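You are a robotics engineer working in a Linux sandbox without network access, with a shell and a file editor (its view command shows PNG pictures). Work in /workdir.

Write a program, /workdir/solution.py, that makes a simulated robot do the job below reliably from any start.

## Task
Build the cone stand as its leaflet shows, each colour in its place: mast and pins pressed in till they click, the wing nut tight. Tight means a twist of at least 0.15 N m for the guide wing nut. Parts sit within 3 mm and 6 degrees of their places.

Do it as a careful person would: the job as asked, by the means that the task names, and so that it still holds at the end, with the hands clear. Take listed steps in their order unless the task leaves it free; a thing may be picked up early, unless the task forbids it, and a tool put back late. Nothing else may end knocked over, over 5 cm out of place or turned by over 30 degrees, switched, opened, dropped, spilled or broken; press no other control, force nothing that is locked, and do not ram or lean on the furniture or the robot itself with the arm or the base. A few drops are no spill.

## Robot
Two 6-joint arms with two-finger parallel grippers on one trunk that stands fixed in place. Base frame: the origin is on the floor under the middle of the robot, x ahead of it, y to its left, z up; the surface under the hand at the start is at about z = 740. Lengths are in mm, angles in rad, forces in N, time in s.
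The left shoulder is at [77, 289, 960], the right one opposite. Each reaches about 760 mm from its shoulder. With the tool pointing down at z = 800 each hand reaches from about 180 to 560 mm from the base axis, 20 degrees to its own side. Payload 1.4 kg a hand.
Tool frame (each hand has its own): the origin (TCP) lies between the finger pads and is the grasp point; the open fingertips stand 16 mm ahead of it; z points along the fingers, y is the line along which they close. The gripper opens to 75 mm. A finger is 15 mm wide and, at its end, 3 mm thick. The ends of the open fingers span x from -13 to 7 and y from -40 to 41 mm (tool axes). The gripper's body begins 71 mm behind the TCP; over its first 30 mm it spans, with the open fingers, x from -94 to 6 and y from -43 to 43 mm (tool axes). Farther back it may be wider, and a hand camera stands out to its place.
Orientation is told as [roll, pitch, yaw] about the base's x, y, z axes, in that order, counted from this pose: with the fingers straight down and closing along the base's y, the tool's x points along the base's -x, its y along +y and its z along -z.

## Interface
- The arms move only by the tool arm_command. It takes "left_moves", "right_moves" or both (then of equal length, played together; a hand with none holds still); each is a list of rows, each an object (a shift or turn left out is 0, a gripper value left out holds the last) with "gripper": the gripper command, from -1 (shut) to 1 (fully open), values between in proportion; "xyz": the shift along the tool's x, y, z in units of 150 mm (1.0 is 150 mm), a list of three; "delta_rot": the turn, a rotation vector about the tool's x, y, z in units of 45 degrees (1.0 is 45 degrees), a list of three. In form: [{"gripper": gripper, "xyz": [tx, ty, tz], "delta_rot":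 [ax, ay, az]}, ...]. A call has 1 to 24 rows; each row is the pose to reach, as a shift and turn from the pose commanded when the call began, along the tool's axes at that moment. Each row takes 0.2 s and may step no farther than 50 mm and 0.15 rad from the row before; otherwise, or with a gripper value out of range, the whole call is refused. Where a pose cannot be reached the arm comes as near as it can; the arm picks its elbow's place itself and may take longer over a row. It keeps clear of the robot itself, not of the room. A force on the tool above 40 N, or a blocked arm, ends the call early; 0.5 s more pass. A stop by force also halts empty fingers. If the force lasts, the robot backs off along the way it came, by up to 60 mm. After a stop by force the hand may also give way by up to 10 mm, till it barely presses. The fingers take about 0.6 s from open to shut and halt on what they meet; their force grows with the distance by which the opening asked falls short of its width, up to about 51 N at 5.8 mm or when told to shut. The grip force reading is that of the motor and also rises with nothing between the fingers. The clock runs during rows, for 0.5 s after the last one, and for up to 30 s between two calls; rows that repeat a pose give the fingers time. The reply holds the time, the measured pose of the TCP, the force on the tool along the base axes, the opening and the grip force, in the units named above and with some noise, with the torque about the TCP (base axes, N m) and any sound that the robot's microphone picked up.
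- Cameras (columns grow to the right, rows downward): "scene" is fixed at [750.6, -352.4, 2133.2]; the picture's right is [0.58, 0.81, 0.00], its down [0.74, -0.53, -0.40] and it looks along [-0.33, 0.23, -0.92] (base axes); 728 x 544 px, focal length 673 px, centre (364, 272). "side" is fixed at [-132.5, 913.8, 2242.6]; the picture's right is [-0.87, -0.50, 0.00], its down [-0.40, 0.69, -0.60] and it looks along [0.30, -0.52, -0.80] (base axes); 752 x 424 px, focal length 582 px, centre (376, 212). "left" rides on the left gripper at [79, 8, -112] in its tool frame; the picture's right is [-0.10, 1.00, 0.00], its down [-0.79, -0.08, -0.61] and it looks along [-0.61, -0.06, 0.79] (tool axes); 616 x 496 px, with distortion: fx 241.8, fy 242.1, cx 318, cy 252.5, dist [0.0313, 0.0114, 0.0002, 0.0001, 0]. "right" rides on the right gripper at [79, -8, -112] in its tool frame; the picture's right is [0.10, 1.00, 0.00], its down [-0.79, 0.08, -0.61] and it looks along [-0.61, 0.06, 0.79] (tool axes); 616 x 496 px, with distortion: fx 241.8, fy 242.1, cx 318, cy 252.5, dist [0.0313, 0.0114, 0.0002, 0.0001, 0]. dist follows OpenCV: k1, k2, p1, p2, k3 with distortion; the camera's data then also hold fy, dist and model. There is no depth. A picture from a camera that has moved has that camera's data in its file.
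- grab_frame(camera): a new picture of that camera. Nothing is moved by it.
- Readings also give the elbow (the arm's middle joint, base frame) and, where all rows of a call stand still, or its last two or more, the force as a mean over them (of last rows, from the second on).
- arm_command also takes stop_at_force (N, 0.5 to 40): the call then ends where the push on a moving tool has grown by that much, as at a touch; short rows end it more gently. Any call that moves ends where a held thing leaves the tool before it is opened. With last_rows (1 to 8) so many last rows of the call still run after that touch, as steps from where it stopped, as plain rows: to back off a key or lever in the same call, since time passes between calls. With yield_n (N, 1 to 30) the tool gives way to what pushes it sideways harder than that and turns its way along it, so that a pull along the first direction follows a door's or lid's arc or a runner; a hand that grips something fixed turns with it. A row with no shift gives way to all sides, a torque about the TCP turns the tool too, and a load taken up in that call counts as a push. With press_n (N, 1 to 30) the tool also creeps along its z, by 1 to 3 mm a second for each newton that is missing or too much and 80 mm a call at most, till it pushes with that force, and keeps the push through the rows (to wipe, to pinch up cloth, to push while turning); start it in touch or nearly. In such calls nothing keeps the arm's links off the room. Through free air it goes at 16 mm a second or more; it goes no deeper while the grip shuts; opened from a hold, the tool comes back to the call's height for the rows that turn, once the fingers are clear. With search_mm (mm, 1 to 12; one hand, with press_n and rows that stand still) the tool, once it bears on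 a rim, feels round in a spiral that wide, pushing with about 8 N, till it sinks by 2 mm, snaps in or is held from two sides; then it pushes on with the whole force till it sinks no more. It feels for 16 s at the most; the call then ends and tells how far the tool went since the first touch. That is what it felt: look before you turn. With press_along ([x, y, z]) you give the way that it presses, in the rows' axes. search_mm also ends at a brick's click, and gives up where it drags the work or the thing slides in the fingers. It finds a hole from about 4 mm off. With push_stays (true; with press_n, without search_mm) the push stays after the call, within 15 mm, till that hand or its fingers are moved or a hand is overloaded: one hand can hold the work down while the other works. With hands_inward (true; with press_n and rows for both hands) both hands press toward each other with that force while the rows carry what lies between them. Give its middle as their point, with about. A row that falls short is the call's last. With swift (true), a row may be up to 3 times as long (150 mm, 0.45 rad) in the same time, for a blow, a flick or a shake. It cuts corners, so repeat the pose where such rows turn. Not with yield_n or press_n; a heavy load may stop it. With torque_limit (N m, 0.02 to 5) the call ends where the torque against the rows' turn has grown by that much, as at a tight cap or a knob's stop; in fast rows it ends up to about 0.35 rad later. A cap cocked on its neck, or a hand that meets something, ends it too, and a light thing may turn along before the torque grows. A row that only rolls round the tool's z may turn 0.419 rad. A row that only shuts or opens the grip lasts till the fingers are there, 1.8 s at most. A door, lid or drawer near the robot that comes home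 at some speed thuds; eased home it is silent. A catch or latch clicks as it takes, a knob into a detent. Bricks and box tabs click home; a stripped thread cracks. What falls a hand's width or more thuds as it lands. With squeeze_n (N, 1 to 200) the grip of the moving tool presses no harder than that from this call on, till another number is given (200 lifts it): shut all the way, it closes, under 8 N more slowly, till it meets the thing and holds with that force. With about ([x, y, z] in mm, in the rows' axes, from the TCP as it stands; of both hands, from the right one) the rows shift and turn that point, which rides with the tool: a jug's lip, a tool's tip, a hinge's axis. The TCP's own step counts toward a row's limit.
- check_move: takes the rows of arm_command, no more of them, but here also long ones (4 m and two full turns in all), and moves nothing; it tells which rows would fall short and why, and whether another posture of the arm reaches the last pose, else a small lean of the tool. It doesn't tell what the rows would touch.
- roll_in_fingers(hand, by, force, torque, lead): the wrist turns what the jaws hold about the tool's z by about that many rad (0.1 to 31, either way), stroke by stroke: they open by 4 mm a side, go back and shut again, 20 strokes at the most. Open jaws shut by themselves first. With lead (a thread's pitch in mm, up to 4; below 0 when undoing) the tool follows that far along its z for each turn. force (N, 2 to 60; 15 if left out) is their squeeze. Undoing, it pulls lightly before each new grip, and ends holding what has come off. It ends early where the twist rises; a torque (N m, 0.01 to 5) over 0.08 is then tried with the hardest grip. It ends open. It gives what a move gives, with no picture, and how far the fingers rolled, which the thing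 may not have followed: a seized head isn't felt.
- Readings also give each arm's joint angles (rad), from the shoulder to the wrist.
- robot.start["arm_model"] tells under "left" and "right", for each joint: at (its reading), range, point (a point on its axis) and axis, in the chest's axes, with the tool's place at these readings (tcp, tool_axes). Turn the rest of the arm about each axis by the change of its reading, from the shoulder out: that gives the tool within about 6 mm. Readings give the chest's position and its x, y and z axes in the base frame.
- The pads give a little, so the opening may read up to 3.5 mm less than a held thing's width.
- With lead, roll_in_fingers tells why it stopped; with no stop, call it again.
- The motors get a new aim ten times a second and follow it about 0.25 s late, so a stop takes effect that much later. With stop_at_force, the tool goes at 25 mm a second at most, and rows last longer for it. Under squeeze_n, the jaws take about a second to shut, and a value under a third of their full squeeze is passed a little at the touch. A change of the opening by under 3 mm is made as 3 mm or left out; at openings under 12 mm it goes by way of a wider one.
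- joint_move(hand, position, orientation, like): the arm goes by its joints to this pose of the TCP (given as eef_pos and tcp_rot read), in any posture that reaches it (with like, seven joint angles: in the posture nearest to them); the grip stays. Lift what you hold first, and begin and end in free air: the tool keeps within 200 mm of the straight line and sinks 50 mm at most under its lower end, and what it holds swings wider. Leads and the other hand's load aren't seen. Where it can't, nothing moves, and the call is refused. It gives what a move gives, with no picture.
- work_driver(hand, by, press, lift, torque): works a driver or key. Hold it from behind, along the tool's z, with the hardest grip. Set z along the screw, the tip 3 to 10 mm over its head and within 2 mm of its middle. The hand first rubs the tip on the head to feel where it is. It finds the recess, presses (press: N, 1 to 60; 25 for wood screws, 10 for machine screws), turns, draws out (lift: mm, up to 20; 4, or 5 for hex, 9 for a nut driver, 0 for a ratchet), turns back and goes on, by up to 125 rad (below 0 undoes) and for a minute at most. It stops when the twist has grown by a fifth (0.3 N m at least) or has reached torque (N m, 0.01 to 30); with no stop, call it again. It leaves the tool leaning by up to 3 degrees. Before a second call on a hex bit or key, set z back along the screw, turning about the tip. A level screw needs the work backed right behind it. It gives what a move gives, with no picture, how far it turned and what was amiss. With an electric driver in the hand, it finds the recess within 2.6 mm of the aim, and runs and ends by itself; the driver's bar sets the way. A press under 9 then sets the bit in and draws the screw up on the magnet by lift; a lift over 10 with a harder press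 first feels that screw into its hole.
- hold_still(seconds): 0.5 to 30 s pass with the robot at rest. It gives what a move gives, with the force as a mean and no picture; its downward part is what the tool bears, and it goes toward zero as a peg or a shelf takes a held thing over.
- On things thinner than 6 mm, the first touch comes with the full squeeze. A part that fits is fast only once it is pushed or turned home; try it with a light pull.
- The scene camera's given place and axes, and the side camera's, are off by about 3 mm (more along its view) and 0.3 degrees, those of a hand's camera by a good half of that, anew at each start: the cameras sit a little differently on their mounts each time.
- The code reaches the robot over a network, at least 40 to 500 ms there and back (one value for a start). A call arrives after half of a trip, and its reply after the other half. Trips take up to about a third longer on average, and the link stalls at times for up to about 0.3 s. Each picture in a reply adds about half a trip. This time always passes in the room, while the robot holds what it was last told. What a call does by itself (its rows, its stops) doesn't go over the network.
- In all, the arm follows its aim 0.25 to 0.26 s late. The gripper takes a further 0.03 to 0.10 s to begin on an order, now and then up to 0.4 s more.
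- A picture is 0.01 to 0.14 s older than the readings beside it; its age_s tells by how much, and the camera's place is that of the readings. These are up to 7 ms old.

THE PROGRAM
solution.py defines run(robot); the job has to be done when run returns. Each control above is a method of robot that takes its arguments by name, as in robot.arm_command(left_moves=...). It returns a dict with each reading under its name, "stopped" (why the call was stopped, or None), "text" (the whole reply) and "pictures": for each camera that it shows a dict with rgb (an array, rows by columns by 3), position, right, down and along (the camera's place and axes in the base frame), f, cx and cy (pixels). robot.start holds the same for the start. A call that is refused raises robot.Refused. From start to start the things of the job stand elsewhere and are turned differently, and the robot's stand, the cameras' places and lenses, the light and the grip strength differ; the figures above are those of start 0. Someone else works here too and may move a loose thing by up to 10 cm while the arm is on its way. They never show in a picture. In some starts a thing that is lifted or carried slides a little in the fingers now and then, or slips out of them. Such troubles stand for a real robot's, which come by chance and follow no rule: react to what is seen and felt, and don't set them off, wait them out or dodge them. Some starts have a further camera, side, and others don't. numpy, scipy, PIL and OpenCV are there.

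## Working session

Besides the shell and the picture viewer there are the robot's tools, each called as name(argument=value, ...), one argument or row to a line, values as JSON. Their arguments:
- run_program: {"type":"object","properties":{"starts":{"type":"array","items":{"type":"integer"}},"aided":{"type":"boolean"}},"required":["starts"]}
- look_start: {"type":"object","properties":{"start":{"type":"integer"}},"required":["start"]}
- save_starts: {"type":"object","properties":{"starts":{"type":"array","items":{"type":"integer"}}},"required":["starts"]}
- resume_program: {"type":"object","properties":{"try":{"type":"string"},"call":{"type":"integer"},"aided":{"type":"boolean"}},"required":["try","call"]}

Start 0 reads:
t: 0.0
left_eef_pos: [317.3, 105.7, 961.4]
left_tcp_rot: [0.005, -0.005, -0.003]
left_ft_force: [-0.3, 0.8, 0.4]
left_moment: [0.0, 0.0, -0.02]
left_width: 74.9
left_finger_force: 0.0
left_joint angles: [0.576, 0.332, 0.0, 1.51, 1.3, 1.578, 0.572]
left_elbow: [149.0, 242.0, 1210.0]
right_eef_pos: [350.5, -180.2, 961.5]
right_tcp_rot: [0.009, 0.0, 0.0]
right_ft_force: [0.3, 0.0, -0.9]
right_moment: [0.04, -0.01, 0.01]
right_width: 74.9
right_finger_force: 0.0
right_joint angles: [0.34, 0.316, 0.0, 1.531, 1.29, 1.562, 0.339]
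right_elbow: [155.8, -266.1, 1211.0]
chest position: [0.1, -0.2, 960.1]
chest axes: [[1.0, -0.0004, 0.0], [0.0004, 1.0, 0.0], [0.0, 0.0, 1.0]]
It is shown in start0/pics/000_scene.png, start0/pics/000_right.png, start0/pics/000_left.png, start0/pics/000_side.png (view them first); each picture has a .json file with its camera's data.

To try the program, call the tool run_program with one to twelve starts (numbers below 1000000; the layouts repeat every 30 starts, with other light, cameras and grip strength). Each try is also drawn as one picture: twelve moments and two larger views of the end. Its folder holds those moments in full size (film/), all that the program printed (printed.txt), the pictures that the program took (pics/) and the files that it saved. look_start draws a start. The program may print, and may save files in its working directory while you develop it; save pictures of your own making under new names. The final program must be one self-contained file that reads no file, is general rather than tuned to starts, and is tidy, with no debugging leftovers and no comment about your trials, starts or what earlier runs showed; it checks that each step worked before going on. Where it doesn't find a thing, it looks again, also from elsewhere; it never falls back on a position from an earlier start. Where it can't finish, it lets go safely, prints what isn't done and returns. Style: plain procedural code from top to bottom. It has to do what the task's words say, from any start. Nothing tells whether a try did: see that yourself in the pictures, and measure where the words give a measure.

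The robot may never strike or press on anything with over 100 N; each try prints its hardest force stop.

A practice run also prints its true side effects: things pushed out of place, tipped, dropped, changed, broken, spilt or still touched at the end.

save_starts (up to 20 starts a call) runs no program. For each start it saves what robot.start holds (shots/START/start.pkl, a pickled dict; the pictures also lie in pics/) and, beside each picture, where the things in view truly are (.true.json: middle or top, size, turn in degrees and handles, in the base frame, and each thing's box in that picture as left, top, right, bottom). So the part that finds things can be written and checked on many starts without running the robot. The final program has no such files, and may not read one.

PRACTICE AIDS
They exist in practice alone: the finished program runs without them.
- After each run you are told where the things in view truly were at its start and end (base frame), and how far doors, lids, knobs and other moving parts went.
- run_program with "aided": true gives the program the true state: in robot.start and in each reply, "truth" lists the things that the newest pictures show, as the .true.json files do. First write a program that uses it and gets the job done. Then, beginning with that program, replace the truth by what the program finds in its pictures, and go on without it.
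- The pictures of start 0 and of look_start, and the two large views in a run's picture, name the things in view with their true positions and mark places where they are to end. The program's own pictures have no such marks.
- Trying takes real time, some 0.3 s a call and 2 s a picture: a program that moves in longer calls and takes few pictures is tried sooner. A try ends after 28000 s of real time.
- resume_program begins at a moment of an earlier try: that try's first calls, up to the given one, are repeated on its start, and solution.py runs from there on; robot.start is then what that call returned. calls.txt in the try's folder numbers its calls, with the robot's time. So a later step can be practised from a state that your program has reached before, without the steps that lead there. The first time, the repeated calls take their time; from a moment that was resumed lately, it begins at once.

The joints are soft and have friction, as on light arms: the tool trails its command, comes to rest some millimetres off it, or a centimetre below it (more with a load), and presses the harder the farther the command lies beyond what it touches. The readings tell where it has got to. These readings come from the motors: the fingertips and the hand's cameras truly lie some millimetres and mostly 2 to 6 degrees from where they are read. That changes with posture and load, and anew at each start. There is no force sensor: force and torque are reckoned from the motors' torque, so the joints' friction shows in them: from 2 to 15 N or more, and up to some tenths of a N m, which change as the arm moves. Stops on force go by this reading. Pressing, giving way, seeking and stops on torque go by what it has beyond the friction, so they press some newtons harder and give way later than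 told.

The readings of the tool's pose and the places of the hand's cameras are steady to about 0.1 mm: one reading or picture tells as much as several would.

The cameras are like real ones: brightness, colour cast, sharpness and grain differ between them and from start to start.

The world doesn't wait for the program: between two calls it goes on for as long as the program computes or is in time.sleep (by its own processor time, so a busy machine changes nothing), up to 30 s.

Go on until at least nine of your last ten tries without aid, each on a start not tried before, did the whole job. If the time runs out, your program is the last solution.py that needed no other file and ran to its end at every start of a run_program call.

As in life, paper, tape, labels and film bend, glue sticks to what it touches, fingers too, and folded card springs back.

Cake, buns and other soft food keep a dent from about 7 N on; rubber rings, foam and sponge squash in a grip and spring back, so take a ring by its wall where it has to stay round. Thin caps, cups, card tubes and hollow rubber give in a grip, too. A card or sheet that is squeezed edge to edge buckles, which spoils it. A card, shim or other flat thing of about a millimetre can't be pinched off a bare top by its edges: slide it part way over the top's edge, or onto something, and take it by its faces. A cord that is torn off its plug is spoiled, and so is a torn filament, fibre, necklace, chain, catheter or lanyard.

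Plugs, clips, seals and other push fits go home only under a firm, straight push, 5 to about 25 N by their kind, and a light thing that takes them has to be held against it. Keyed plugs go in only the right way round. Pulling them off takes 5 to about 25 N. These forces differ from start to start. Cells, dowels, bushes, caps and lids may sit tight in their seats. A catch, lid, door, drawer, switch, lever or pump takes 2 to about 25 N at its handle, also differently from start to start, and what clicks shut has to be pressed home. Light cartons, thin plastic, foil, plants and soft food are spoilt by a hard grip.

```bash
cd /workdir; ls -laR . | head -50; cat start0/pics/*.json | head -150; nproc; free -g
```

```text
.:
total 16
drwxr-xr-x  4 agent agent 4096 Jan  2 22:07 .
drwxr-xr-x 22 root  root  4096 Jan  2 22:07 ..
drwxr-xr-x  2 agent agent 4096 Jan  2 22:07 pics
drwxr-xr-x  3 agent agent 4096 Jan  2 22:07 start0

./pics:
total 8
drwxr-xr-x 2 agent agent 4096 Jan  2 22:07 .
drwxr-xr-x 4 agent agent 4096 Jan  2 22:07 ..

./start0:
total 12
drwxr-xr-x 3 agent agent 4096 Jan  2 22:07 .
drwxr-xr-x 4 agent agent 4096 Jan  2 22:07 ..
drwxr-xr-x 2 agent agent 4096 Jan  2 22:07 pics

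./start0/pics:
total 1932
drwxr-xr-x 2 agent agent   4096 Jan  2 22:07 .
drwxr-xr-x 3 agent agent   4096 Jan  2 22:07 ..
-rw-r--r-- 1 agent agent    273 Jan  1  1970 000_left.json
-rw-r--r-- 1 agent agent 486444 Jan  1  1970 000_left.png
-rw-r--r-- 1 agent agent    274 Jan  1  1970 000_right.json
-rw-r--r-- 1 agent agent 424765 Jan  1  1970 000_right.png
-rw-r--r-- 1 agent agent    194 Jan  1  1970 000_scene.json
-rw-r--r-- 1 agent agent 526430 Jan  1  1970 000_scene.png
-rw-r--r-- 1 agent agent    196 Jan  1  1970 000_side.json
-rw-r--r-- 1 agent agent 511683 Jan  1  1970 000_side.png
{"position": [237.9, 113.4, 1072.9], "right": [0.1016, 0.9948, 0.0062], "down": [0.7842, -0.0839, 0.6148], "along": [0.6121, -0.0576, -0.7887], "f": 241.8, "cx": 318.0, "cy": 252.5, "fy": 242.1, "dist": [0.0313, 0.0114, 0.0002, 0.0001, 0], "model": "radial", "age_s": 0.05}{"position": [271.2, -189.6, 1073.7], "right": [-0.0976, 0.9952, 0.0091], "down": [0.7866, 0.0715, 0.6133], "along": [0.6097, 0.0671, -0.7898], "f": 241.8, "cx": 318.0, "cy": 252.5, "fy": 242.1, "dist": [0.0313, 0.0114, 0.0002, 0.0001, 0], "model": "radial", "age_s": 0.028}{"position": [750.6, -352.4, 2133.2], "right": [0.5833, 0.8122, 0.0], "down": [0.744, -0.5343, -0.4014], "along": [-0.326, 0.2341, -0.9159], "f": 673.4, "cx": 364.0, "cy": 272.0, "age_s": 0.044}{"position": [-132.5, 913.8, 2242.6], "right": [-0.8651, -0.5016, 0.0], "down": [-0.3995, 0.6891, -0.6045], "along": [0.3032, -0.523, -0.7966], "f": 582.5, "cx": 376.0, "cy": 212.0, "age_s": 0.05}2
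               total        used        free      shared  buff/cache   available
Mem:               3           0           3           0           0           3
Swap:              0           0           0
```

View /workdir/start0/pics/000_scene.png

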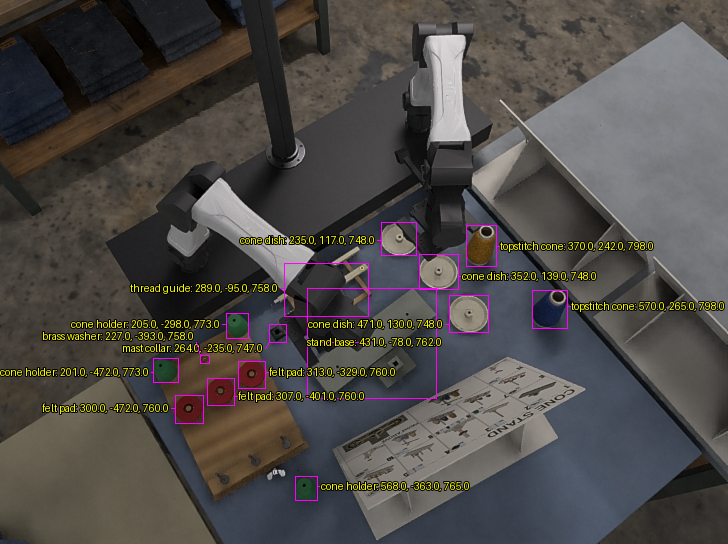

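View /workdir/start0/pics/000_right.png

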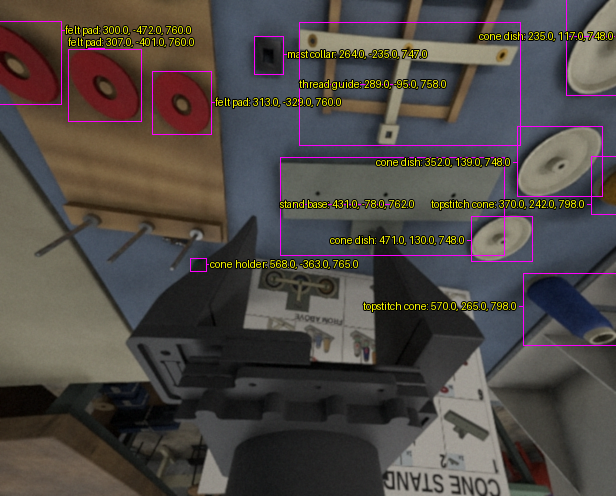

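View /workdir/start0/pics/000_left.png

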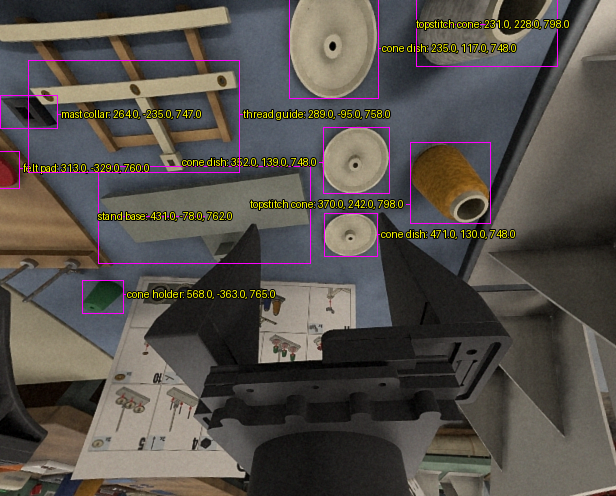

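View /workdir/start0/pics/000_side.png

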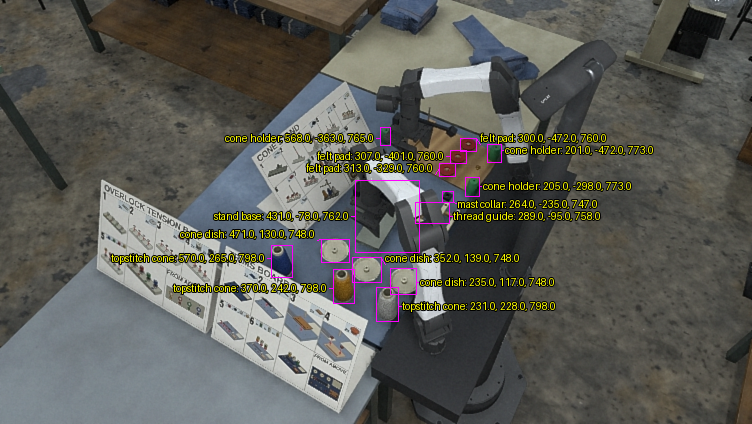

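save_starts(
  starts=[0,1,2,3,4,5,6,7,8,9,10,11,12,13,14,15,16,17,18,19],
)

```text
shots/0: start.pkl, pics/000_scene.true.json, pics/000_right.true.json, pics/000_left.true.json, pics/000_side.true.json
shots/1: start.pkl, pics/000_scene.true.json, pics/000_right.true.json, pics/000_left.true.json, pics/000_side.true.json
shots/2: start.pkl, pics/000_scene.true.json, pics/000_right.true.json, pics/000_left.true.json, pics/000_side.true.json
shots/3: start.pkl, pics/000_scene.true.json, pics/000_right.true.json, pics/000_left.true.json, pics/000_side.true.json
shots/4: start.pkl, pics/000_scene.true.json, pics/000_right.true.json, pics/000_left.true.json, pics/000_side.true.json
shots/5: start.pkl, pics/000_scene.true.json, pics/000_right.true.json, pics/000_left.true.json, pics/000_side.true.json
shots/6: start.pkl, pics/000_scene.true.json, pics/000_right.true.json, pics/000_left.true.json, pics/000_side.true.json
shots/7: start.pkl, pics/000_scene.true.json, pics/000_right.true.json, pics/000_left.true.json, pics/000_side.true.json
shots/8: start.pkl, pics/000_scene.true.json, pics/000_right.true.json, pics/000_left.true.json, pics/000_side.true.json
shots/9: start.pkl, pics/000_scene.true.json, pics/000_right.true.json, pics/000_left.true.json, pics/000_side.true.json
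shots/10: start.pkl, pics/000_scene.true.json, pics/000_right.true.json, pics/000_left.true.json, pics/000_side.true.json
shots/11: start.pkl, pics/000_scene.true.json, pics/000_right.true.json, pics/000_left.true.json, pics/000_side.true.json
shots/12: start.pkl, pics/000_scene.true.json, pics/000_right.true.json, pics/000_left.true.json, pics/000_side.true.json
shots/13: start.pkl, pics/000_scene.true.json, pics/000_right.true.json, pics/000_left.true.json, pics/000_side.true.json
shots/14: start.pkl, pics/000_scene.true.json, pics/000_right.true.json, pics/000_left.true.json, pics/000_side.true.json
shots/15: start.pkl, pics/000_scene.true.json, pics/000_right.true.json, pics/000_left.true.json, pics/000_side.true.json
shots/16: start.pkl, pics/000_scene.true.json, pics/000_right.true.json, pics/000_left.true.json, pics/000_side.true.json
shots/17: start.pkl, pics/000_scene.true.json, pics/000_right.true.json, pics/000_left.true.json, pics/000_side.true.json
shots/18: start.pkl, pics/000_scene.true.json, pics/000_right.true.json, pics/000_left.true.json, pics/000_side.true.json
shots/19: start.pkl, pics/000_scene.true.json, pics/000_right.true.json, pics/000_left.true.json, pics/000_side.true.json
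```

look_start(
  start=1,
)

```text
t: 0.0
left_eef_pos: [258.0, 85.6, 1002.0]
left_tcp_rot: [-0.009, 0.004, -0.005]
left_ft_force: [1.0, -0.5, 0.1]
left_moment: [-0.03, -0.01, 0.02]
left_width: 75.0
left_finger_force: 0.0
left_joint angles: [0.721, 0.197, 0.0, 1.52, 1.421, 1.562, 0.716]
left_elbow: [114.1, 252.9, 1219.1]
right_eef_pos: [305.0, -300.8, 998.4]
right_tcp_rot: [-0.007, 0.0, 0.009]
right_ft_force: [-0.5, 0.9, 0.4]
right_moment: [0.01, -0.02, 0.0]
right_width: 75.0
right_finger_force: 0.0
right_joint angles: [0.003, 0.065, 0.0, 1.686, 1.391, 1.578, -0.005]
right_elbow: [96.9, -300.0, 1223.1]
chest position: [0.1, 0.1, 959.9]
chest axes: [[1.0, 0.0, 0.0], [0.0, 1.0, 0.0], [0.0, 0.0, 1.0]]
pictures: runs/002_start1/pics/000_scene.png, runs/002_start1/pics/000_right.png, runs/002_start1/pics/000_left.png, runs/002_start1/pics/000_side.png
```

```bash
cd /workdir; ls shots/0 shots/0/pics; cat shots/0/pics/000_scene.true.json; echo; cat shots/0/pics/000_left.true.json; python3 -c "
import pickle,pprint
d=pickle.load(open('shots/0/start.pkl','rb'))
for k,v in d.items():
    if k=='pictures':
        for c,p in v.items(): print(c,{a:(b.shape if a=='rgb' else b) for a,b in p.items()})
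    else: print(k, v)
"; python3 --version; pip list 2>/dev/null
```

```text
shots/0:
pics
start.pkl

shots/0/pics:
000_left.json
000_left.png
000_left.true.json
000_right.json
000_right.png
000_right.true.json
000_scene.json
000_scene.png
000_scene.true.json
000_side.json
000_side.png
000_side.true.json
{"time_s": 0.0, "things": [{"name": "stand base", "centre": [431.0, -78.0, 762.0], "size": [290.0, 140.0, 45.0], "yaw": -87.0, "tilt": 0, "foot_top_z": [740.0, 785.0], "box": [307, 288, 436, 398]}, {"name": "cone dish", "centre": [235.0, 117.0, 748.0], "size": [86.0, 86.0, 16.0], "yaw": 106.0, "tilt": 0, "foot_top_z": [740.0, 756.0], "box": [381, 222, 416, 255]}, {"name": "felt pad", "centre": [313.0, -329.0, 760.0], "size": [56.0, 53.0, 6.0], "yaw": 175.0, "tilt": 0, "foot_top_z": [757.0, 763.0], "box": [238, 361, 265, 388]}, {"name": "cone holder", "centre": [568.0, -363.0, 765.0], "size": [44.0, 44.0, 50.0], "yaw": -36.0, "tilt": 0, "foot_top_z": [740.0, 790.0], "box": [295, 476, 317, 500]}, {"name": "topstitch cone", "centre": [370.0, 242.0, 798.0], "size": [62.0, 59.0, 115.0], "yaw": -61.0, "tilt": 0, "foot_top_z": [740.0, 855.0], "box": [466, 225, 496, 266]}, {"name": "cone dish", "centre": [352.0, 139.0, 748.0], "size": [86.0, 86.0, 16.0], "yaw": -178.0, "tilt": 0, "foot_top_z": [740.0, 756.0], "box": [419, 254, 458, 289]}, {"name": "felt pad", "centre": [307.0, -401.0, 760.0], "size": [56.0, 53.0, 6.0], "yaw": 175.0, "tilt": 0, "foot_top_z": [757.0, 763.0], "box": [207, 378, 234, 405]}, {"name": "cone holder", "centre": [205.0, -298.0, 773.0], "size": [44.0, 44.0, 50.0], "yaw": -157.0, "tilt": 0, "foot_top_z": [748.0, 798.0], "box": [226, 313, 248, 338]}, {"name": "topstitch cone", "centre": [570.0, 265.0, 798.0], "size": [62.0, 59.0, 115.0], "yaw": -121.0, "tilt":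 0, "foot_top_z": [740.0, 855.0], "box": [532, 290, 567, 328]}, {"name": "cone dish", "centre": [471.0, 130.0, 748.0], "size": [86.0, 86.0, 16.0], "yaw": 180.0, "tilt": 0, "foot_top_z": [740.0, 756.0], "box": [449, 295, 488, 332]}, {"name": "felt pad", "centre": [300.0, -472.0, 760.0], "size": [56.0, 53.0, 6.0], "yaw": 175.0, "tilt": 0, "foot_top_z": [757.0, 763.0], "box": [175, 395, 203, 423]}, {"name": "cone holder", "centre": [201.0, -472.0, 773.0], "size": [44.0, 44.0, 50.0], "yaw": 108.0, "tilt": 0, "foot_top_z": [748.0, 798.0], "box": [153, 358, 178, 382]}, {"name": "topstitch cone", "centre": [231.0, 228.0, 798.0], "size": [62.0, 59.0, 115.0], "yaw": 128.0, "tilt": 0, "foot_top_z": [740.0, 855.0]}, {"name": "mast collar", "centre": [264.0, -235.0, 747.0], "size": [26.0, 26.0, 14.0], "yaw": -93.0, "tilt": 0, "foot_top_z": [740.0, 754.0], "box": [269, 324, 286, 342]}, {"name": "thread guide", "centre": [289.0, -95.0, 758.0], "size": [216.0, 92.0, 12.0], "yaw": -90.0, "tilt": 0, "foot_top_z": [752.0, 764.0], "box": [284, 263, 368, 316]}, {"name": "brass washer", "centre": [227.0, -393.0, 758.0], "size": [18.0, 18.0, 2.0], "yaw": 175.0, "tilt": 0, "foot_top_z": [757.0, 759.0], "box": [200, 355, 209, 363]}]}
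{"time_s": 0.0, "things": [{"name": "stand base", "centre": [431.0, -78.0, 762.0], "size": [290.0, 140.0, 45.0], "yaw": -87.0, "tilt": 0, "foot_top_z": [740.0, 785.0], "box": [98, 166, 310, 263]}, {"name": "cone dish", "centre": [235.0, 117.0, 748.0], "size": [86.0, 86.0, 16.0], "yaw": 106.0, "tilt": 0, "foot_top_z": [740.0, 756.0], "box": [289, -2, 378, 98]}, {"name": "felt pad", "centre": [313.0, -329.0, 760.0], "size": [56.0, 53.0, 6.0], "yaw": 175.0, "tilt": 0, "foot_top_z": [757.0, 763.0], "box": [-7, 151, 19, 188]}, {"name": "cone holder", "centre": [568.0, -363.0, 765.0], "size": [44.0, 44.0, 50.0], "yaw": -36.0, "tilt": 0, "foot_top_z": [740.0, 790.0], "box": [82, 280, 123, 313]}, {"name": "topstitch cone", "centre": [370.0, 242.0, 798.0], "size": [62.0, 59.0, 115.0], "yaw": -61.0, "tilt": 0, "foot_top_z": [740.0, 855.0], "box": [410, 142, 490, 223]}, {"name": "cone dish", "centre": [352.0, 139.0, 748.0], "size": [86.0, 86.0, 16.0], "yaw": -178.0, "tilt": 0, "foot_top_z": [740.0, 756.0], "box": [323, 127, 389, 193]}, {"name": "felt pad", "centre": [307.0, -401.0, 760.0], "size": [56.0, 53.0, 6.0], "yaw": 175.0, "tilt": 0, "foot_top_z": [757.0, 763.0]}, {"name": "cone holder", "centre": [205.0, -298.0, 773.0], "size": [44.0, 44.0, 50.0], "yaw": -157.0, "tilt": 0, "foot_top_z": [748.0, 798.0]}, {"name": "topstitch cone", "centre": [570.0, 265.0, 798.0], "size": [62.0, 59.0, 115.0], "yaw": -121.0, "tilt": 0, "foot_top_z": [740.0, 855.0]}, {"name": "cone dish", "centre": [471.0, 130.0, 748.0], "size": [86.0, 86.0, 16.0], "yaw": 180.0, "tilt": 0, "foot_top_z": [740.0, 756.0], "box": [324, 213, 377, 256]}, {"name": "felt pad", "centre": [300.0, -472.0, 760.0], "size": [56.0, 53.0, 6.0], "yaw": 175.0, "tilt": 0, "foot_top_z": [757.0, 763.0]}, {"name": "cone holder", "centre":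 [201.0, -472.0, 773.0], "size": [44.0, 44.0, 50.0], "yaw": 108.0, "tilt": 0, "foot_top_z": [748.0, 798.0]}, {"name": "topstitch cone", "centre": [231.0, 228.0, 798.0], "size": [62.0, 59.0, 115.0], "yaw": 128.0, "tilt": 0, "foot_top_z": [740.0, 855.0], "box": [416, -14, 557, 66]}, {"name": "mast collar", "centre": [264.0, -235.0, 747.0], "size": [26.0, 26.0, 14.0], "yaw": -93.0, "tilt": 0, "foot_top_z": [740.0, 754.0], "box": [0, 95, 57, 128]}, {"name": "thread guide", "centre": [289.0, -95.0, 758.0], "size": [216.0, 92.0, 12.0], "yaw": -90.0, "tilt": 0, "foot_top_z": [752.0, 764.0], "box": [28, 60, 239, 172]}, {"name": "brass washer", "centre": [227.0, -393.0, 758.0], "size": [18.0, 18.0, 2.0], "yaw": 175.0, "tilt": 0, "foot_top_z": [757.0, 759.0]}]}stopped None
text t: 0.0
left_eef_pos: [317.3, 105.7, 961.4]
left_tcp_rot: [0.005, -0.005, -0.003]
left_ft_force: [-0.3, 0.8, 0.4]
left_moment: [0.0, 0.0, -0.02]
left_width: 74.9
left_finger_force: 0.0
left_joint angles: [0.576, 0.332, 0.0, 1.51, 1.3, 1.578, 0.572]
left_elbow: [149.0, 242.0, 1210.0]
right_eef_pos: [350.5, -180.2, 961.5]
right_tcp_rot: [0.009, 0.0, 0.0]
right_ft_force: [0.3, 0.0, -0.9]
right_moment: [0.04, -0.01, 0.01]
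right_width: 74.9
right_finger_force: 0.0
right_joint angles: [0.34, 0.316, 0.0, 1.531, 1.29, 1.562, 0.339]
right_elbow: [155.8, -266.1, 1211.0]
chest position: [0.1, -0.2, 960.1]
chest axes: [[1.0, -0.0004, 0.0], [0.0004, 1.0, 0.0], [0.0, 0.0, 1.0]]
t 0.0
left_eef_pos [317.3, 105.7, 961.4]
left_tcp_rot [0.005, -0.005, -0.003]
left_ft_force [-0.3, 0.8, 0.4]
left_moment [0.0, 0.0, -0.02]
left_width 74.9
left_finger_force 0.0
left_joint angles [0.576, 0.332, 0.0, 1.51, 1.3, 1.578, 0.572]
left_elbow [149.0, 242.0, 1210.0]
right_eef_pos [350.5, -180.2, 961.5]
right_tcp_rot [0.009, 0.0, 0.0]
right_ft_force [0.3, 0.0, -0.9]
right_moment [0.04, -0.01, 0.01]
right_width 74.9
right_finger_force 0.0
right_joint angles [0.34, 0.316, 0.0, 1.531, 1.29, 1.562, 0.339]
right_elbow [155.8, -266.1, 1211.0]
chest position [0.1, -0.2, 960.1]
chest axes [[1.0, -0.0004, 0.0], [0.0004, 1.0, 0.0], [0.0, 0.0, 1.0]]
scene {'position': array([ 750.6, -352.4, 2133.2]), 'right': array([0.5833, 0.8122, 0.    ]), 'down': array([ 0.744 , -0.5343, -0.4014]), 'along': array([-0.326 ,  0.2341, -0.9159]), 'f': 673.4, 'cx': 364.0, 'cy': 272.0, 'age_s': 0.044, 'rgb': (544, 728, 3)}
right {'position': array([ 271.2, -189.6, 1073.7]), 'right': array([-0.0976,  0.9952,  0.0091]), 'down': array([0.7866, 0.0715, 0.6133]), 'along': array([ 0.6097,  0.0671, -0.7898]), 'f': 241.8, 'cx': 318.0, 'cy': 252.5, 'fy': 242.1, 'dist': array([0.0313, 0.0114, 0.0002, 0.0001, 0.    ]), 'model': 'radial', 'age_s': 0.028, 'rgb': (496, 616, 3)}
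left {'position': array([ 237.9,  113.4, 1072.9]), 'right': array([0.1016, 0.9948, 0.0062]), 'down': array([ 0.7842, -0.0839,  0.6148]), 'along': array([ 0.6121, -0.0576, -0.7887]), 'f': 241.8, 'cx': 318.0, 'cy': 252.5, 'fy': 242.1, 'dist': array([0.0313, 0.0114, 0.0002, 0.0001, 0.    ]), 'model': 'radial', 'age_s': 0.05, 'rgb': (496, 616, 3)}
side {'position': array([-132.5,  913.8, 2242.6]), 'right': array([-0.8651, -0.5016,  0.    ]), 'down': array([-0.3995,  0.6891, -0.6045]), 'along': array([ 0.3032, -0.523 , -0.7966]), 'f': 582.5, 'cx': 376.0, 'cy': 212.0, 'age_s': 0.05, 'rgb': (424, 752, 3)}
arm_model {'left': {'at': [0.57596, 0.33231, 0.0, 1.50901, 1.29975, 1.57795, 0.57264], 'range': [[-2.58309, 3.01942], [-1.53589, 2.05949], [0.0, 0.0], [0.03491, 3.05433], [-1.53589, 1.53589], [0.03491, 3.10669], [-2.05949, 2.05949]], 'point': [[60.0, 300.0, -40.9], [76.8, 289.1, 0.0], [76.8, 289.1, 0.0], [149.0, 242.2, 249.6], [360.4, 104.9, 241.9], [393.6, 83.4, 168.0], [360.7, 105.1, 132.6]], 'axis': [[0.0, 0.0, -1.0], [0.5446, 0.8387, 0.0], [0.0, 0.0, 0.0], [0.5446, 0.8387, 0.0], [0.5446, 0.8387, 0.0], [0.8387, -0.5446, 0.0006], [-0.0044, -0.0057, 1.0]], 'slides': [False, False, False, False, False, False, False], 'tcp': [317.2, 106.0, 1.4], 'tool_axes': [[-1.0, 0.0032, -0.0044], [0.0032, 1.0, 0.0057], [0.0044, 0.0057, -1.0]]}, 'right': {'at': [0.34016, 0.3166, 0.0, 1.53083, 1.29032, 1.56224, 0.33929], 'range': [[-2.58309, 3.01942], [-1.53589, 2.05949], [0.0, 0.0], [0.03491, 3.05433], [-1.53589, 1.53589], [0.03491, 3.10669], [-2.05949, 2.05949]], 'point': [[60.0, -300.0, -40.9], [78.8, -293.3, 0.0], [78.8, -293.3, 0.0], [156.3, -265.9, 250.9], [393.9, -181.8, 241.7], [431.4, -168.5, 167.9], [394.2, -181.4, 132.4]], 'axis': [[0.0, 0.0, 1.0], [-0.3337, 0.9427, 0.0], [0.0, 0.0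, 0.0], [-0.3337, 0.9427, 0.0], [-0.3337, 0.9427, 0.0], [-0.9427, -0.3337, -0.0038], [0.0008, 0.0093, -1.0]], 'slides': [False, False, False, False, False, False, False], 'tcp': [350.3, -180.2, 1.4], 'tool_axes': [[-1.0, -0.001, -0.0008], [-0.001, 1.0, 0.0093], [0.0008, 0.0093, -1.0]]}}
Python 3.13.15
```

View /workdir/runs/002_start1/pics/000_scene.png

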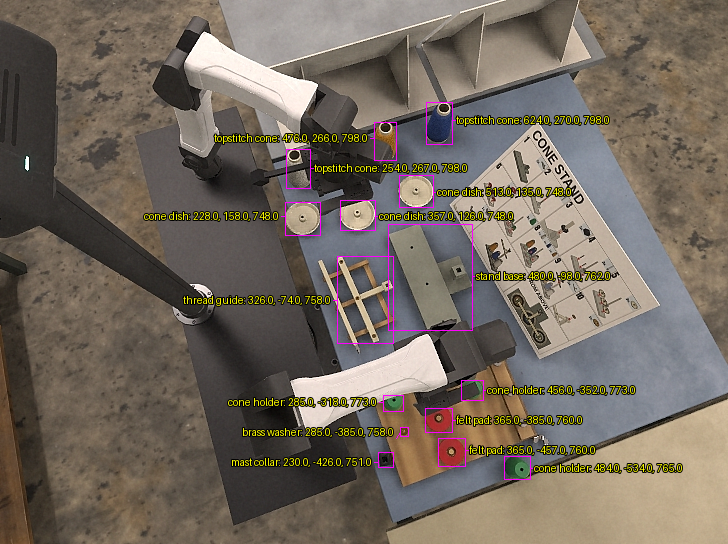

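View /workdir/runs/002_start1/pics/000_side.png

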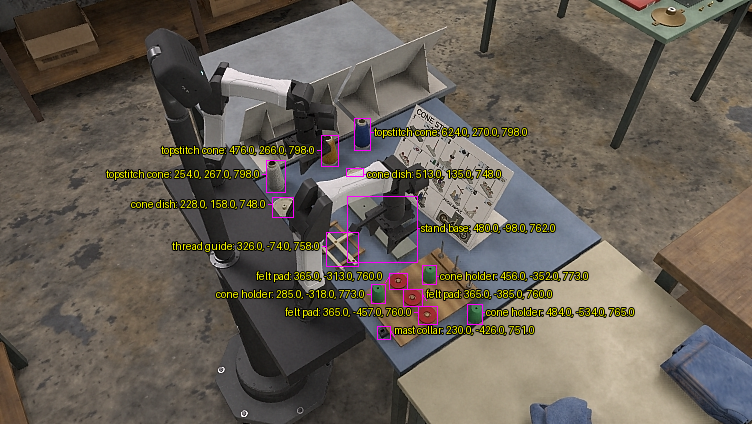

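save_starts(
  starts=[20,21,22,23,24,25,26,27,28,29],
)

```text
shots/20: start.pkl, pics/000_scene.true.json, pics/000_right.true.json, pics/000_left.true.json, pics/000_side.true.json
shots/21: start.pkl, pics/000_scene.true.json, pics/000_right.true.json, pics/000_left.true.json, pics/000_side.true.json
shots/22: start.pkl, pics/000_scene.true.json, pics/000_right.true.json, pics/000_left.true.json, pics/000_side.true.json
shots/23: start.pkl, pics/000_scene.true.json, pics/000_right.true.json, pics/000_left.true.json, pics/000_side.true.json
shots/24: start.pkl, pics/000_scene.true.json, pics/000_right.true.json, pics/000_left.true.json, pics/000_side.true.json
shots/25: start.pkl, pics/000_scene.true.json, pics/000_right.true.json, pics/000_left.true.json, pics/000_side.true.json
shots/26: start.pkl, pics/000_scene.true.json, pics/000_right.true.json, pics/000_left.true.json, pics/000_side.true.json
shots/27: start.pkl, pics/000_scene.true.json, pics/000_right.true.json, pics/000_left.true.json, pics/000_side.true.json
shots/28: start.pkl, pics/000_scene.true.json, pics/000_right.true.json, pics/000_left.true.json, pics/000_side.true.json
shots/29: start.pkl, pics/000_scene.true.json, pics/000_right.true.json, pics/000_left.true.json, pics/000_side.true.json
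```

```bash
cd /workdir; mkdir -p dev; cat > dev/tab.py <<'E'
import json,glob,pickle,numpy as np
from collections import defaultdict
allt=defaultdict(list)
for s in range(30):
    th={}
    for f in glob.glob(f'shots/{s}/pics/*.true.json'):
        for t in json.load(open(f))['things']:
            th[(t['name'],tuple(t['centre']))]=t
    d=pickle.load(open(f'shots/{s}/start.pkl','rb'))
    print(s, list(d['pictures']), d['pictures']['scene']['position'], d['pictures']['scene']['f'], d['pictures']['scene']['rgb'].shape, d['pictures']['left']['rgb'].shape,d['pictures']['left']['f'], d['left_eef_pos'], d['right_eef_pos'], d['chest position'])
    for k,t in sorted(th.items()):
        allt[k[0]].append((s,t))
for n,l in allt.items():
    c=np.array([t['centre'] for s,t in l])
    print(n,len(l),c.min(0),c.max(0),set(tuple(t['size']) for s,t in l), sorted(set(t['yaw'] for s,t in l))[:40], set(t['tilt'] for s,t in l), set(k for s,t in l for k in t))
E
python3 dev/tab.py
python3 -c "
import cv2,scipy,numpy,PIL;print(cv2.__version__,scipy.__version__,numpy.__version__,PIL.__version__)
import importlib
for m in ['matplotlib','sklearn','torch','skimage','numba']:
    try: importlib.import_module(m);print(m,'ok')
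    except Exception as e: print(m,'no')
"; which gcc g++ cc
```

```text
0 ['scene', 'right', 'left', 'side'] [ 750.6 -352.4 2133.2] 673.4 (544, 728, 3) (496, 616, 3) 241.8 [317.3, 105.7, 961.4] [350.5, -180.2, 961.5] [0.1, -0.2, 960.1]
1 ['scene', 'right', 'left', 'side'] [ 201.6 -337.4 1894.9] 507.8 (544, 728, 3) (496, 616, 3) 241.8 [258.0, 85.6, 1002.0] [305.0, -300.8, 998.4] [0.1, 0.1, 959.9]
2 ['scene', 'right', 'left', 'side'] [ 564.9  -65.1 1872.6] 512.6 (544, 728, 3) (496, 616, 3) 241.8 [316.1, 107.7, 961.8] [267.2, -461.1, 959.6] [0.1, 0.1, 959.9]
3 ['scene', 'right', 'left', 'side'] [ 465.1    6.9 1872.1] 515.5 (544, 728, 3) (496, 616, 3) 241.8 [267.4, 61.1, 961.6] [244.8, -487.7, 960.4] [-0.3, 0.0, 960.1]
4 ['scene', 'right', 'left', 'side'] [ 210.4 -248.  1905.5] 713.8 (544, 728, 3) (496, 616, 3) 241.8 [310.6, 121.6, 961.8] [252.9, -477.6, 1013.0] [-0.1, 0.1, 959.9]
5 ['scene', 'right', 'left', 'side'] [ 616.6 -124.6 2206.5] 747.3 (544, 728, 3) (496, 616, 3) 241.8 [313.8, 110.4, 961.9] [260.9, -467.7, 960.5] [-0.1, -0.1, 960.0]
6 ['scene', 'right', 'left', 'side'] [ 247.3  190.5 1847.1] 589.4 (544, 728, 3) (496, 616, 3) 241.8 [316.7, 302.1, 960.8] [298.1, -401.2, 959.9] [-0.1, -0.0, 960.1]
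7 ['scene', 'right', 'left', 'side'] [ 518.9  230.  2171.1] 747.3 (544, 728, 3) (496, 616, 3) 241.8 [343.7, 191.8, 961.7] [305.3, -300.5, 961.4] [0.0, 0.1, 959.9]
8 ['scene', 'right', 'left', 'side'] [ 605.7   43.4 2232.6] 747.3 (544, 728, 3) (496, 616, 3) 241.8 [296.8, 263.3, 985.4] [300.3, -397.8, 959.7] [-0.0, -0.1, 959.9]
9 ['scene', 'right', 'left', 'side'] [ 489.1  221.8 1863.2] 523.8 (544, 728, 3) (496, 616, 3) 241.8 [307.7, 243.8, 960.8] [397.6, -299.5, 962.2] [-0.1, -0.0, 959.8]
10 ['scene', 'right', 'left', 'side'] [ 783.2 -380.5 2189.1] 747.3 (544, 728, 3) (496, 616, 3) 241.8 [254.3, 104.1, 1018.7] [340.0, -199.2, 961.6] [0.0, 0.2, 960.0]
11 ['scene', 'right', 'left', 'side'] [ -74.5  412.  2128.2] 701.2 (544, 728, 3) (496, 616, 3) 241.8 [271.8, 285.3, 960.3] [308.8, -372.6, 957.0] [0.1, 0.2, 960.0]
12 ['scene', 'right', 'left', 'side'] [ 171.7 -320.2 1865. ] 670.8 (544, 728, 3) (496, 616, 3) 241.8 [303.8, 134.5, 1012.8] [256.5, -466.9, 1010.0] [-0.2, -0.0, 960.0]
13 ['scene', 'right', 'left', 'side'] [ 125.8  115.1 1811.7] 624.0 (544, 728, 3) (496, 616, 3) 241.8 [341.6, 198.3, 961.9] [282.2, -435.7, 958.1] [-0.1, 0.0, 959.9]
14 ['scene', 'right', 'left', 'side'] [ 528.4 -167.2 1852.8] 499.1 (544, 728, 3) (496, 616, 3) 241.8 [263.0, 68.2, 983.9] [303.7, -139.1, 993.9] [-0.0, -0.1, 960.1]
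15 ['scene', 'right', 'left', 'side'] [   3.2  257.4 2110.8] 707.1 (544, 728, 3) (496, 616, 3) 241.8 [322.2, 82.8, 962.2] [244.8, -484.5, 1015.2] [-0.0, 0.1, 959.9]
16 ['scene', 'right', 'left', 'side'] [ 305.1  185.6 2223.7] 579.4 (544, 728, 3) (496, 616, 3) 241.8 [358.3, 298.5, 961.2] [300.8, -401.5, 959.1] [0.1, 0.0, 960.0]
17 ['scene', 'right', 'left', 'side'] [ 226.9 -102.4 1849.9] 711.3 (544, 728, 3) (496, 616, 3) 241.8 [280.0, 180.7, 1005.1] [276.3, -447.5, 960.0] [0.2, -0.1, 959.9]
18 ['scene', 'right', 'left', 'side'] [ -74.   360.9 2136.8] 702.2 (544, 728, 3) (496, 616, 3) 241.8 [308.5, 244.0, 1011.5] [301.5, -399.0, 958.0] [0.1, 0.1, 960.0]
19 ['scene', 'right', 'left', 'side'] [ 563.9   28.7 2221.1] 747.3 (544, 728, 3) (496, 616, 3) 241.8 [351.6, 178.1, 962.6] [305.1, -300.1, 960.9] [-0.0, -0.0, 960.0]
20 ['scene', 'right', 'left', 'side'] [ 569.2   77.2 1885.9] 574.0 (544, 728, 3) (496, 616, 3) 241.8 [296.9, 151.8, 1011.2] [278.2, -440.5, 1001.1] [-0.0, 0.1, 960.1]
21 ['scene', 'right', 'left', 'side'] [ 162.4 -137.3 1852. ] 453.1 (544, 728, 3) (496, 616, 3) 241.8 [326.9, 328.5, 961.2] [306.8, -381.6, 986.2] [0.0, 0.1, 959.9]
22 ['scene', 'right', 'left', 'side'] [ 237.5 -343.2 1851. ] 575.2 (544, 728, 3) (496, 616, 3) 241.8 [330.5, 217.8, 961.3] [274.6, -442.6, 994.4] [-0.0, -0.1, 959.9]
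23 ['scene', 'right', 'left', 'side'] [ 163.   252.  1846.2] 658.4 (544, 728, 3) (496, 616, 3) 241.8 [304.7, 248.2, 1008.7] [291.6, -419.1, 991.5] [0.1, -0.0, 960.0]
24 ['scene', 'right', 'left', 'side'] [  -7.3   32.  2185.7] 747.3 (544, 728, 3) (496, 616, 3) 241.8 [265.1, 60.8, 1004.2] [247.7, -481.1, 997.0] [0.1, 0.1, 959.8]
25 ['scene', 'right', 'left', 'side'] [ 397.1  306.  1791.9] 503.0 (544, 728, 3) (496, 616, 3) 241.8 [352.5, 174.7, 962.1] [305.8, -303.0, 961.3] [0.1, 0.0, 960.0]
26 ['scene', 'right', 'left', 'side'] [ 138.4 -218.  1792.4] 510.3 (544, 728, 3) (496, 616, 3) 241.8 [346.0, 188.7, 961.9] [275.6, -444.2, 959.9] [0.1, 0.0, 960.0]
27 ['scene', 'right', 'left', 'side'] [ 303.1 -186.  1901.3] 483.4 (544, 728, 3) (496, 616, 3) 241.8 [322.0, 84.6, 963.0] [251.8, -474.8, 979.9] [-0.0, 0.1, 960.0]
28 ['scene', 'right', 'left', 'side'] [ -55.3  -80.4 2181.1] 747.3 (544, 728, 3) (496, 616, 3) 241.8 [340.9, 197.9, 961.6] [282.6, -436.9, 960.0] [0.2, -0.1, 960.0]
29 ['scene', 'right', 'left', 'side'] [ 440.4 -273.3 1925.4] 491.4 (544, 728, 3) (496, 616, 3) 241.8 [349.6, 180.7, 961.7] [258.5, -465.2, 960.9] [0.0, -0.1, 960.1]
brass washer 30 [ 217. -417.  758.] [ 385. -178.  758.] {(18.0, 18.0, 2.0)} [-180.0, -179.0, -177.0, 175.0, 177.0, 178.0, 180.0] {0} {'size', 'centre', 'name', 'tilt', 'yaw', 'foot_top_z', 'box'}
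cone dish 90 [213.  59. 748.] [758. 358. 748.] {(86.0, 86.0, 16.0)} [-180.0, -179.0, -178.0, -177.0, -176.0, -175.0, -173.0, -172.0, -170.0, -169.0, -168.0, -167.0, -166.0, -164.0, -112.0, -111.0, -103.0, -100.0, -99.0, -98.0, -91.0, -90.0, -88.0, -86.0, -81.0, -77.0, -71.0, -12.0, -10.0, -5.0, -4.0, 0.0, 4.0, 8.0, 15.0, 51.0, 56.0, 81.0, 90.0, 106.0] {0} {'size', 'centre', 'name', 'tilt', 'yaw', 'foot_top_z', 'box'}
cone holder 90 [ 179. -570.  765.] [ 735. -138.  773.] {(44.0, 44.0, 50.0)} [-180.0, -172.0, -166.0, -165.0, -157.0, -155.0, -153.0, -144.0, -141.0, -136.0, -116.0, -110.0, -103.0, -94.0, -93.0, -90.0, -88.0, -87.0, -81.0, -79.0, -76.0, -66.0, -63.0, -62.0, -61.0, -51.0, -43.0, -36.0, -24.0, -17.0, -16.0, -14.0, -12.0, -8.0, -3.0, -1.0, 3.0, 4.0, 9.0, 10.0] {0, 12, 13, 14, 15, 16} {'size', 'centre', 'name', 'tilt', 'yaw', 'foot_top_z', 'box'}
felt pad 90 [ 294. -488.  760.] [ 465. -105.  760.] {(56.0, 53.0, 6.0)} [-180.0, -179.0, -177.0, 175.0, 177.0, 178.0, 180.0] {0} {'size', 'centre', 'name', 'tilt', 'yaw', 'foot_top_z', 'box'}
mast collar 30 [ 211. -539.  747.] [629.  34. 755.] {(26.0, 26.0, 14.0)} [-177.0, -173.0, -171.0, -162.0, -131.0, -117.0, -109.0, -108.0, -93.0, -67.0, -66.0, -60.0, -47.0, -44.0, -36.0, -15.0, 4.0, 49.0, 50.0, 66.0, 80.0, 86.0, 91.0, 131.0, 135.0, 157.0, 160.0, 179.0] {0, 16, 19, 28} {'size', 'centre', 'name', 'tilt', 'yaw', 'foot_top_z', 'box'}
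stand base 30 [ 426. -135.  762.] [588. 124. 762.] {(290.0, 140.0, 45.0)} [-96.0, -93.0, -92.0, -91.0, -90.0, -89.0, -88.0, -87.0, -85.0] {0} {'size', 'centre', 'name', 'tilt', 'yaw', 'foot_top_z', 'box'}
thread guide 30 [ 274. -144.  753.] [432. 116. 763.] {(216.0, 92.0, 12.0)} [-96.0, -95.0, -94.0, -93.0, -92.0, -91.0, -90.0, -89.0, -87.0, -86.0, -82.0, 89.0, 92.0, 96.0] {0, 6, 8, 10, 11, 12, 22} {'size', 'centre', 'name', 'tilt', 'yaw', 'foot_top_z', 'box'}
topstitch cone 90 [222. 165. 798.] [765. 474. 798.] {(62.0, 59.0, 115.0)} [-180.0, -179.0, -178.0, -177.0, -172.0, -169.0, -168.0, -165.0, -163.0, -156.0, -145.0, -138.0, -137.0, -135.0, -129.0, -124.0, -121.0, -118.0, -113.0, -106.0, -105.0, -101.0, -97.0, -91.0, -88.0, -80.0, -78.0, -74.0, -69.0, -64.0, -61.0, -59.0, -58.0, -54.0, -49.0, -47.0, -38.0, -36.0, -31.0, -16.0] {0} {'size', 'centre', 'name', 'tilt', 'yaw', 'foot_top_z', 'box'}
4.12.0 1.16.1 2.3.5 12.3.0
matplotlib no
sklearn no
torch no
skimage no
numba nowhich: no gcc in (/usr/local/sbin:/usr/local/bin:/usr/sbin:/usr/bin:/sbin:/bin)
which: no g++ in (/usr/local/sbin:/usr/local/bin:/usr/sbin:/usr/bin:/sbin:/bin)
which: no cc in (/usr/local/sbin:/usr/local/bin:/usr/sbin:/usr/bin:/sbin:/bin)
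```

```bash
cd /workdir; cat > dev/mont.py <<'E'
import cv2,numpy as np,sys
def mont(ims,cols,w=None):
    h=max(i.shape[0] for i in ims); W=max(i.shape[1] for i in ims)
    rows=(len(ims)+cols-1)//cols
    out=np.zeros((rows*h,cols*W,3),np.uint8)
    for k,i in enumerate(ims):
        r,c=divmod(k,cols); out[r*h:r*h+i.shape[0],c*W:c*W+i.shape[1]]=i
    return out
if __name__=='__main__':
    out=sys.argv[1]; cols=int(sys.argv[2]); sc=float(sys.argv[3])
    ims=[]
    for f in sys.argv[4:]:
        i=cv2.imread(f); i=cv2.resize(i,None,fx=sc,fy=sc,interpolation=cv2.INTER_AREA if sc<1 else cv2.INTER_CUBIC)
        cv2.putText(i,f[-32:],(3,14),0,0.45,(0,255,255),1); ims.append(i)
    cv2.imwrite(out,mont(ims,cols))
E
python3 dev/mont.py dev/m1.png 3 0.9 shots/{2,3,4,5,6,7}/pics/000_scene.png
```

```text
(no output)
```

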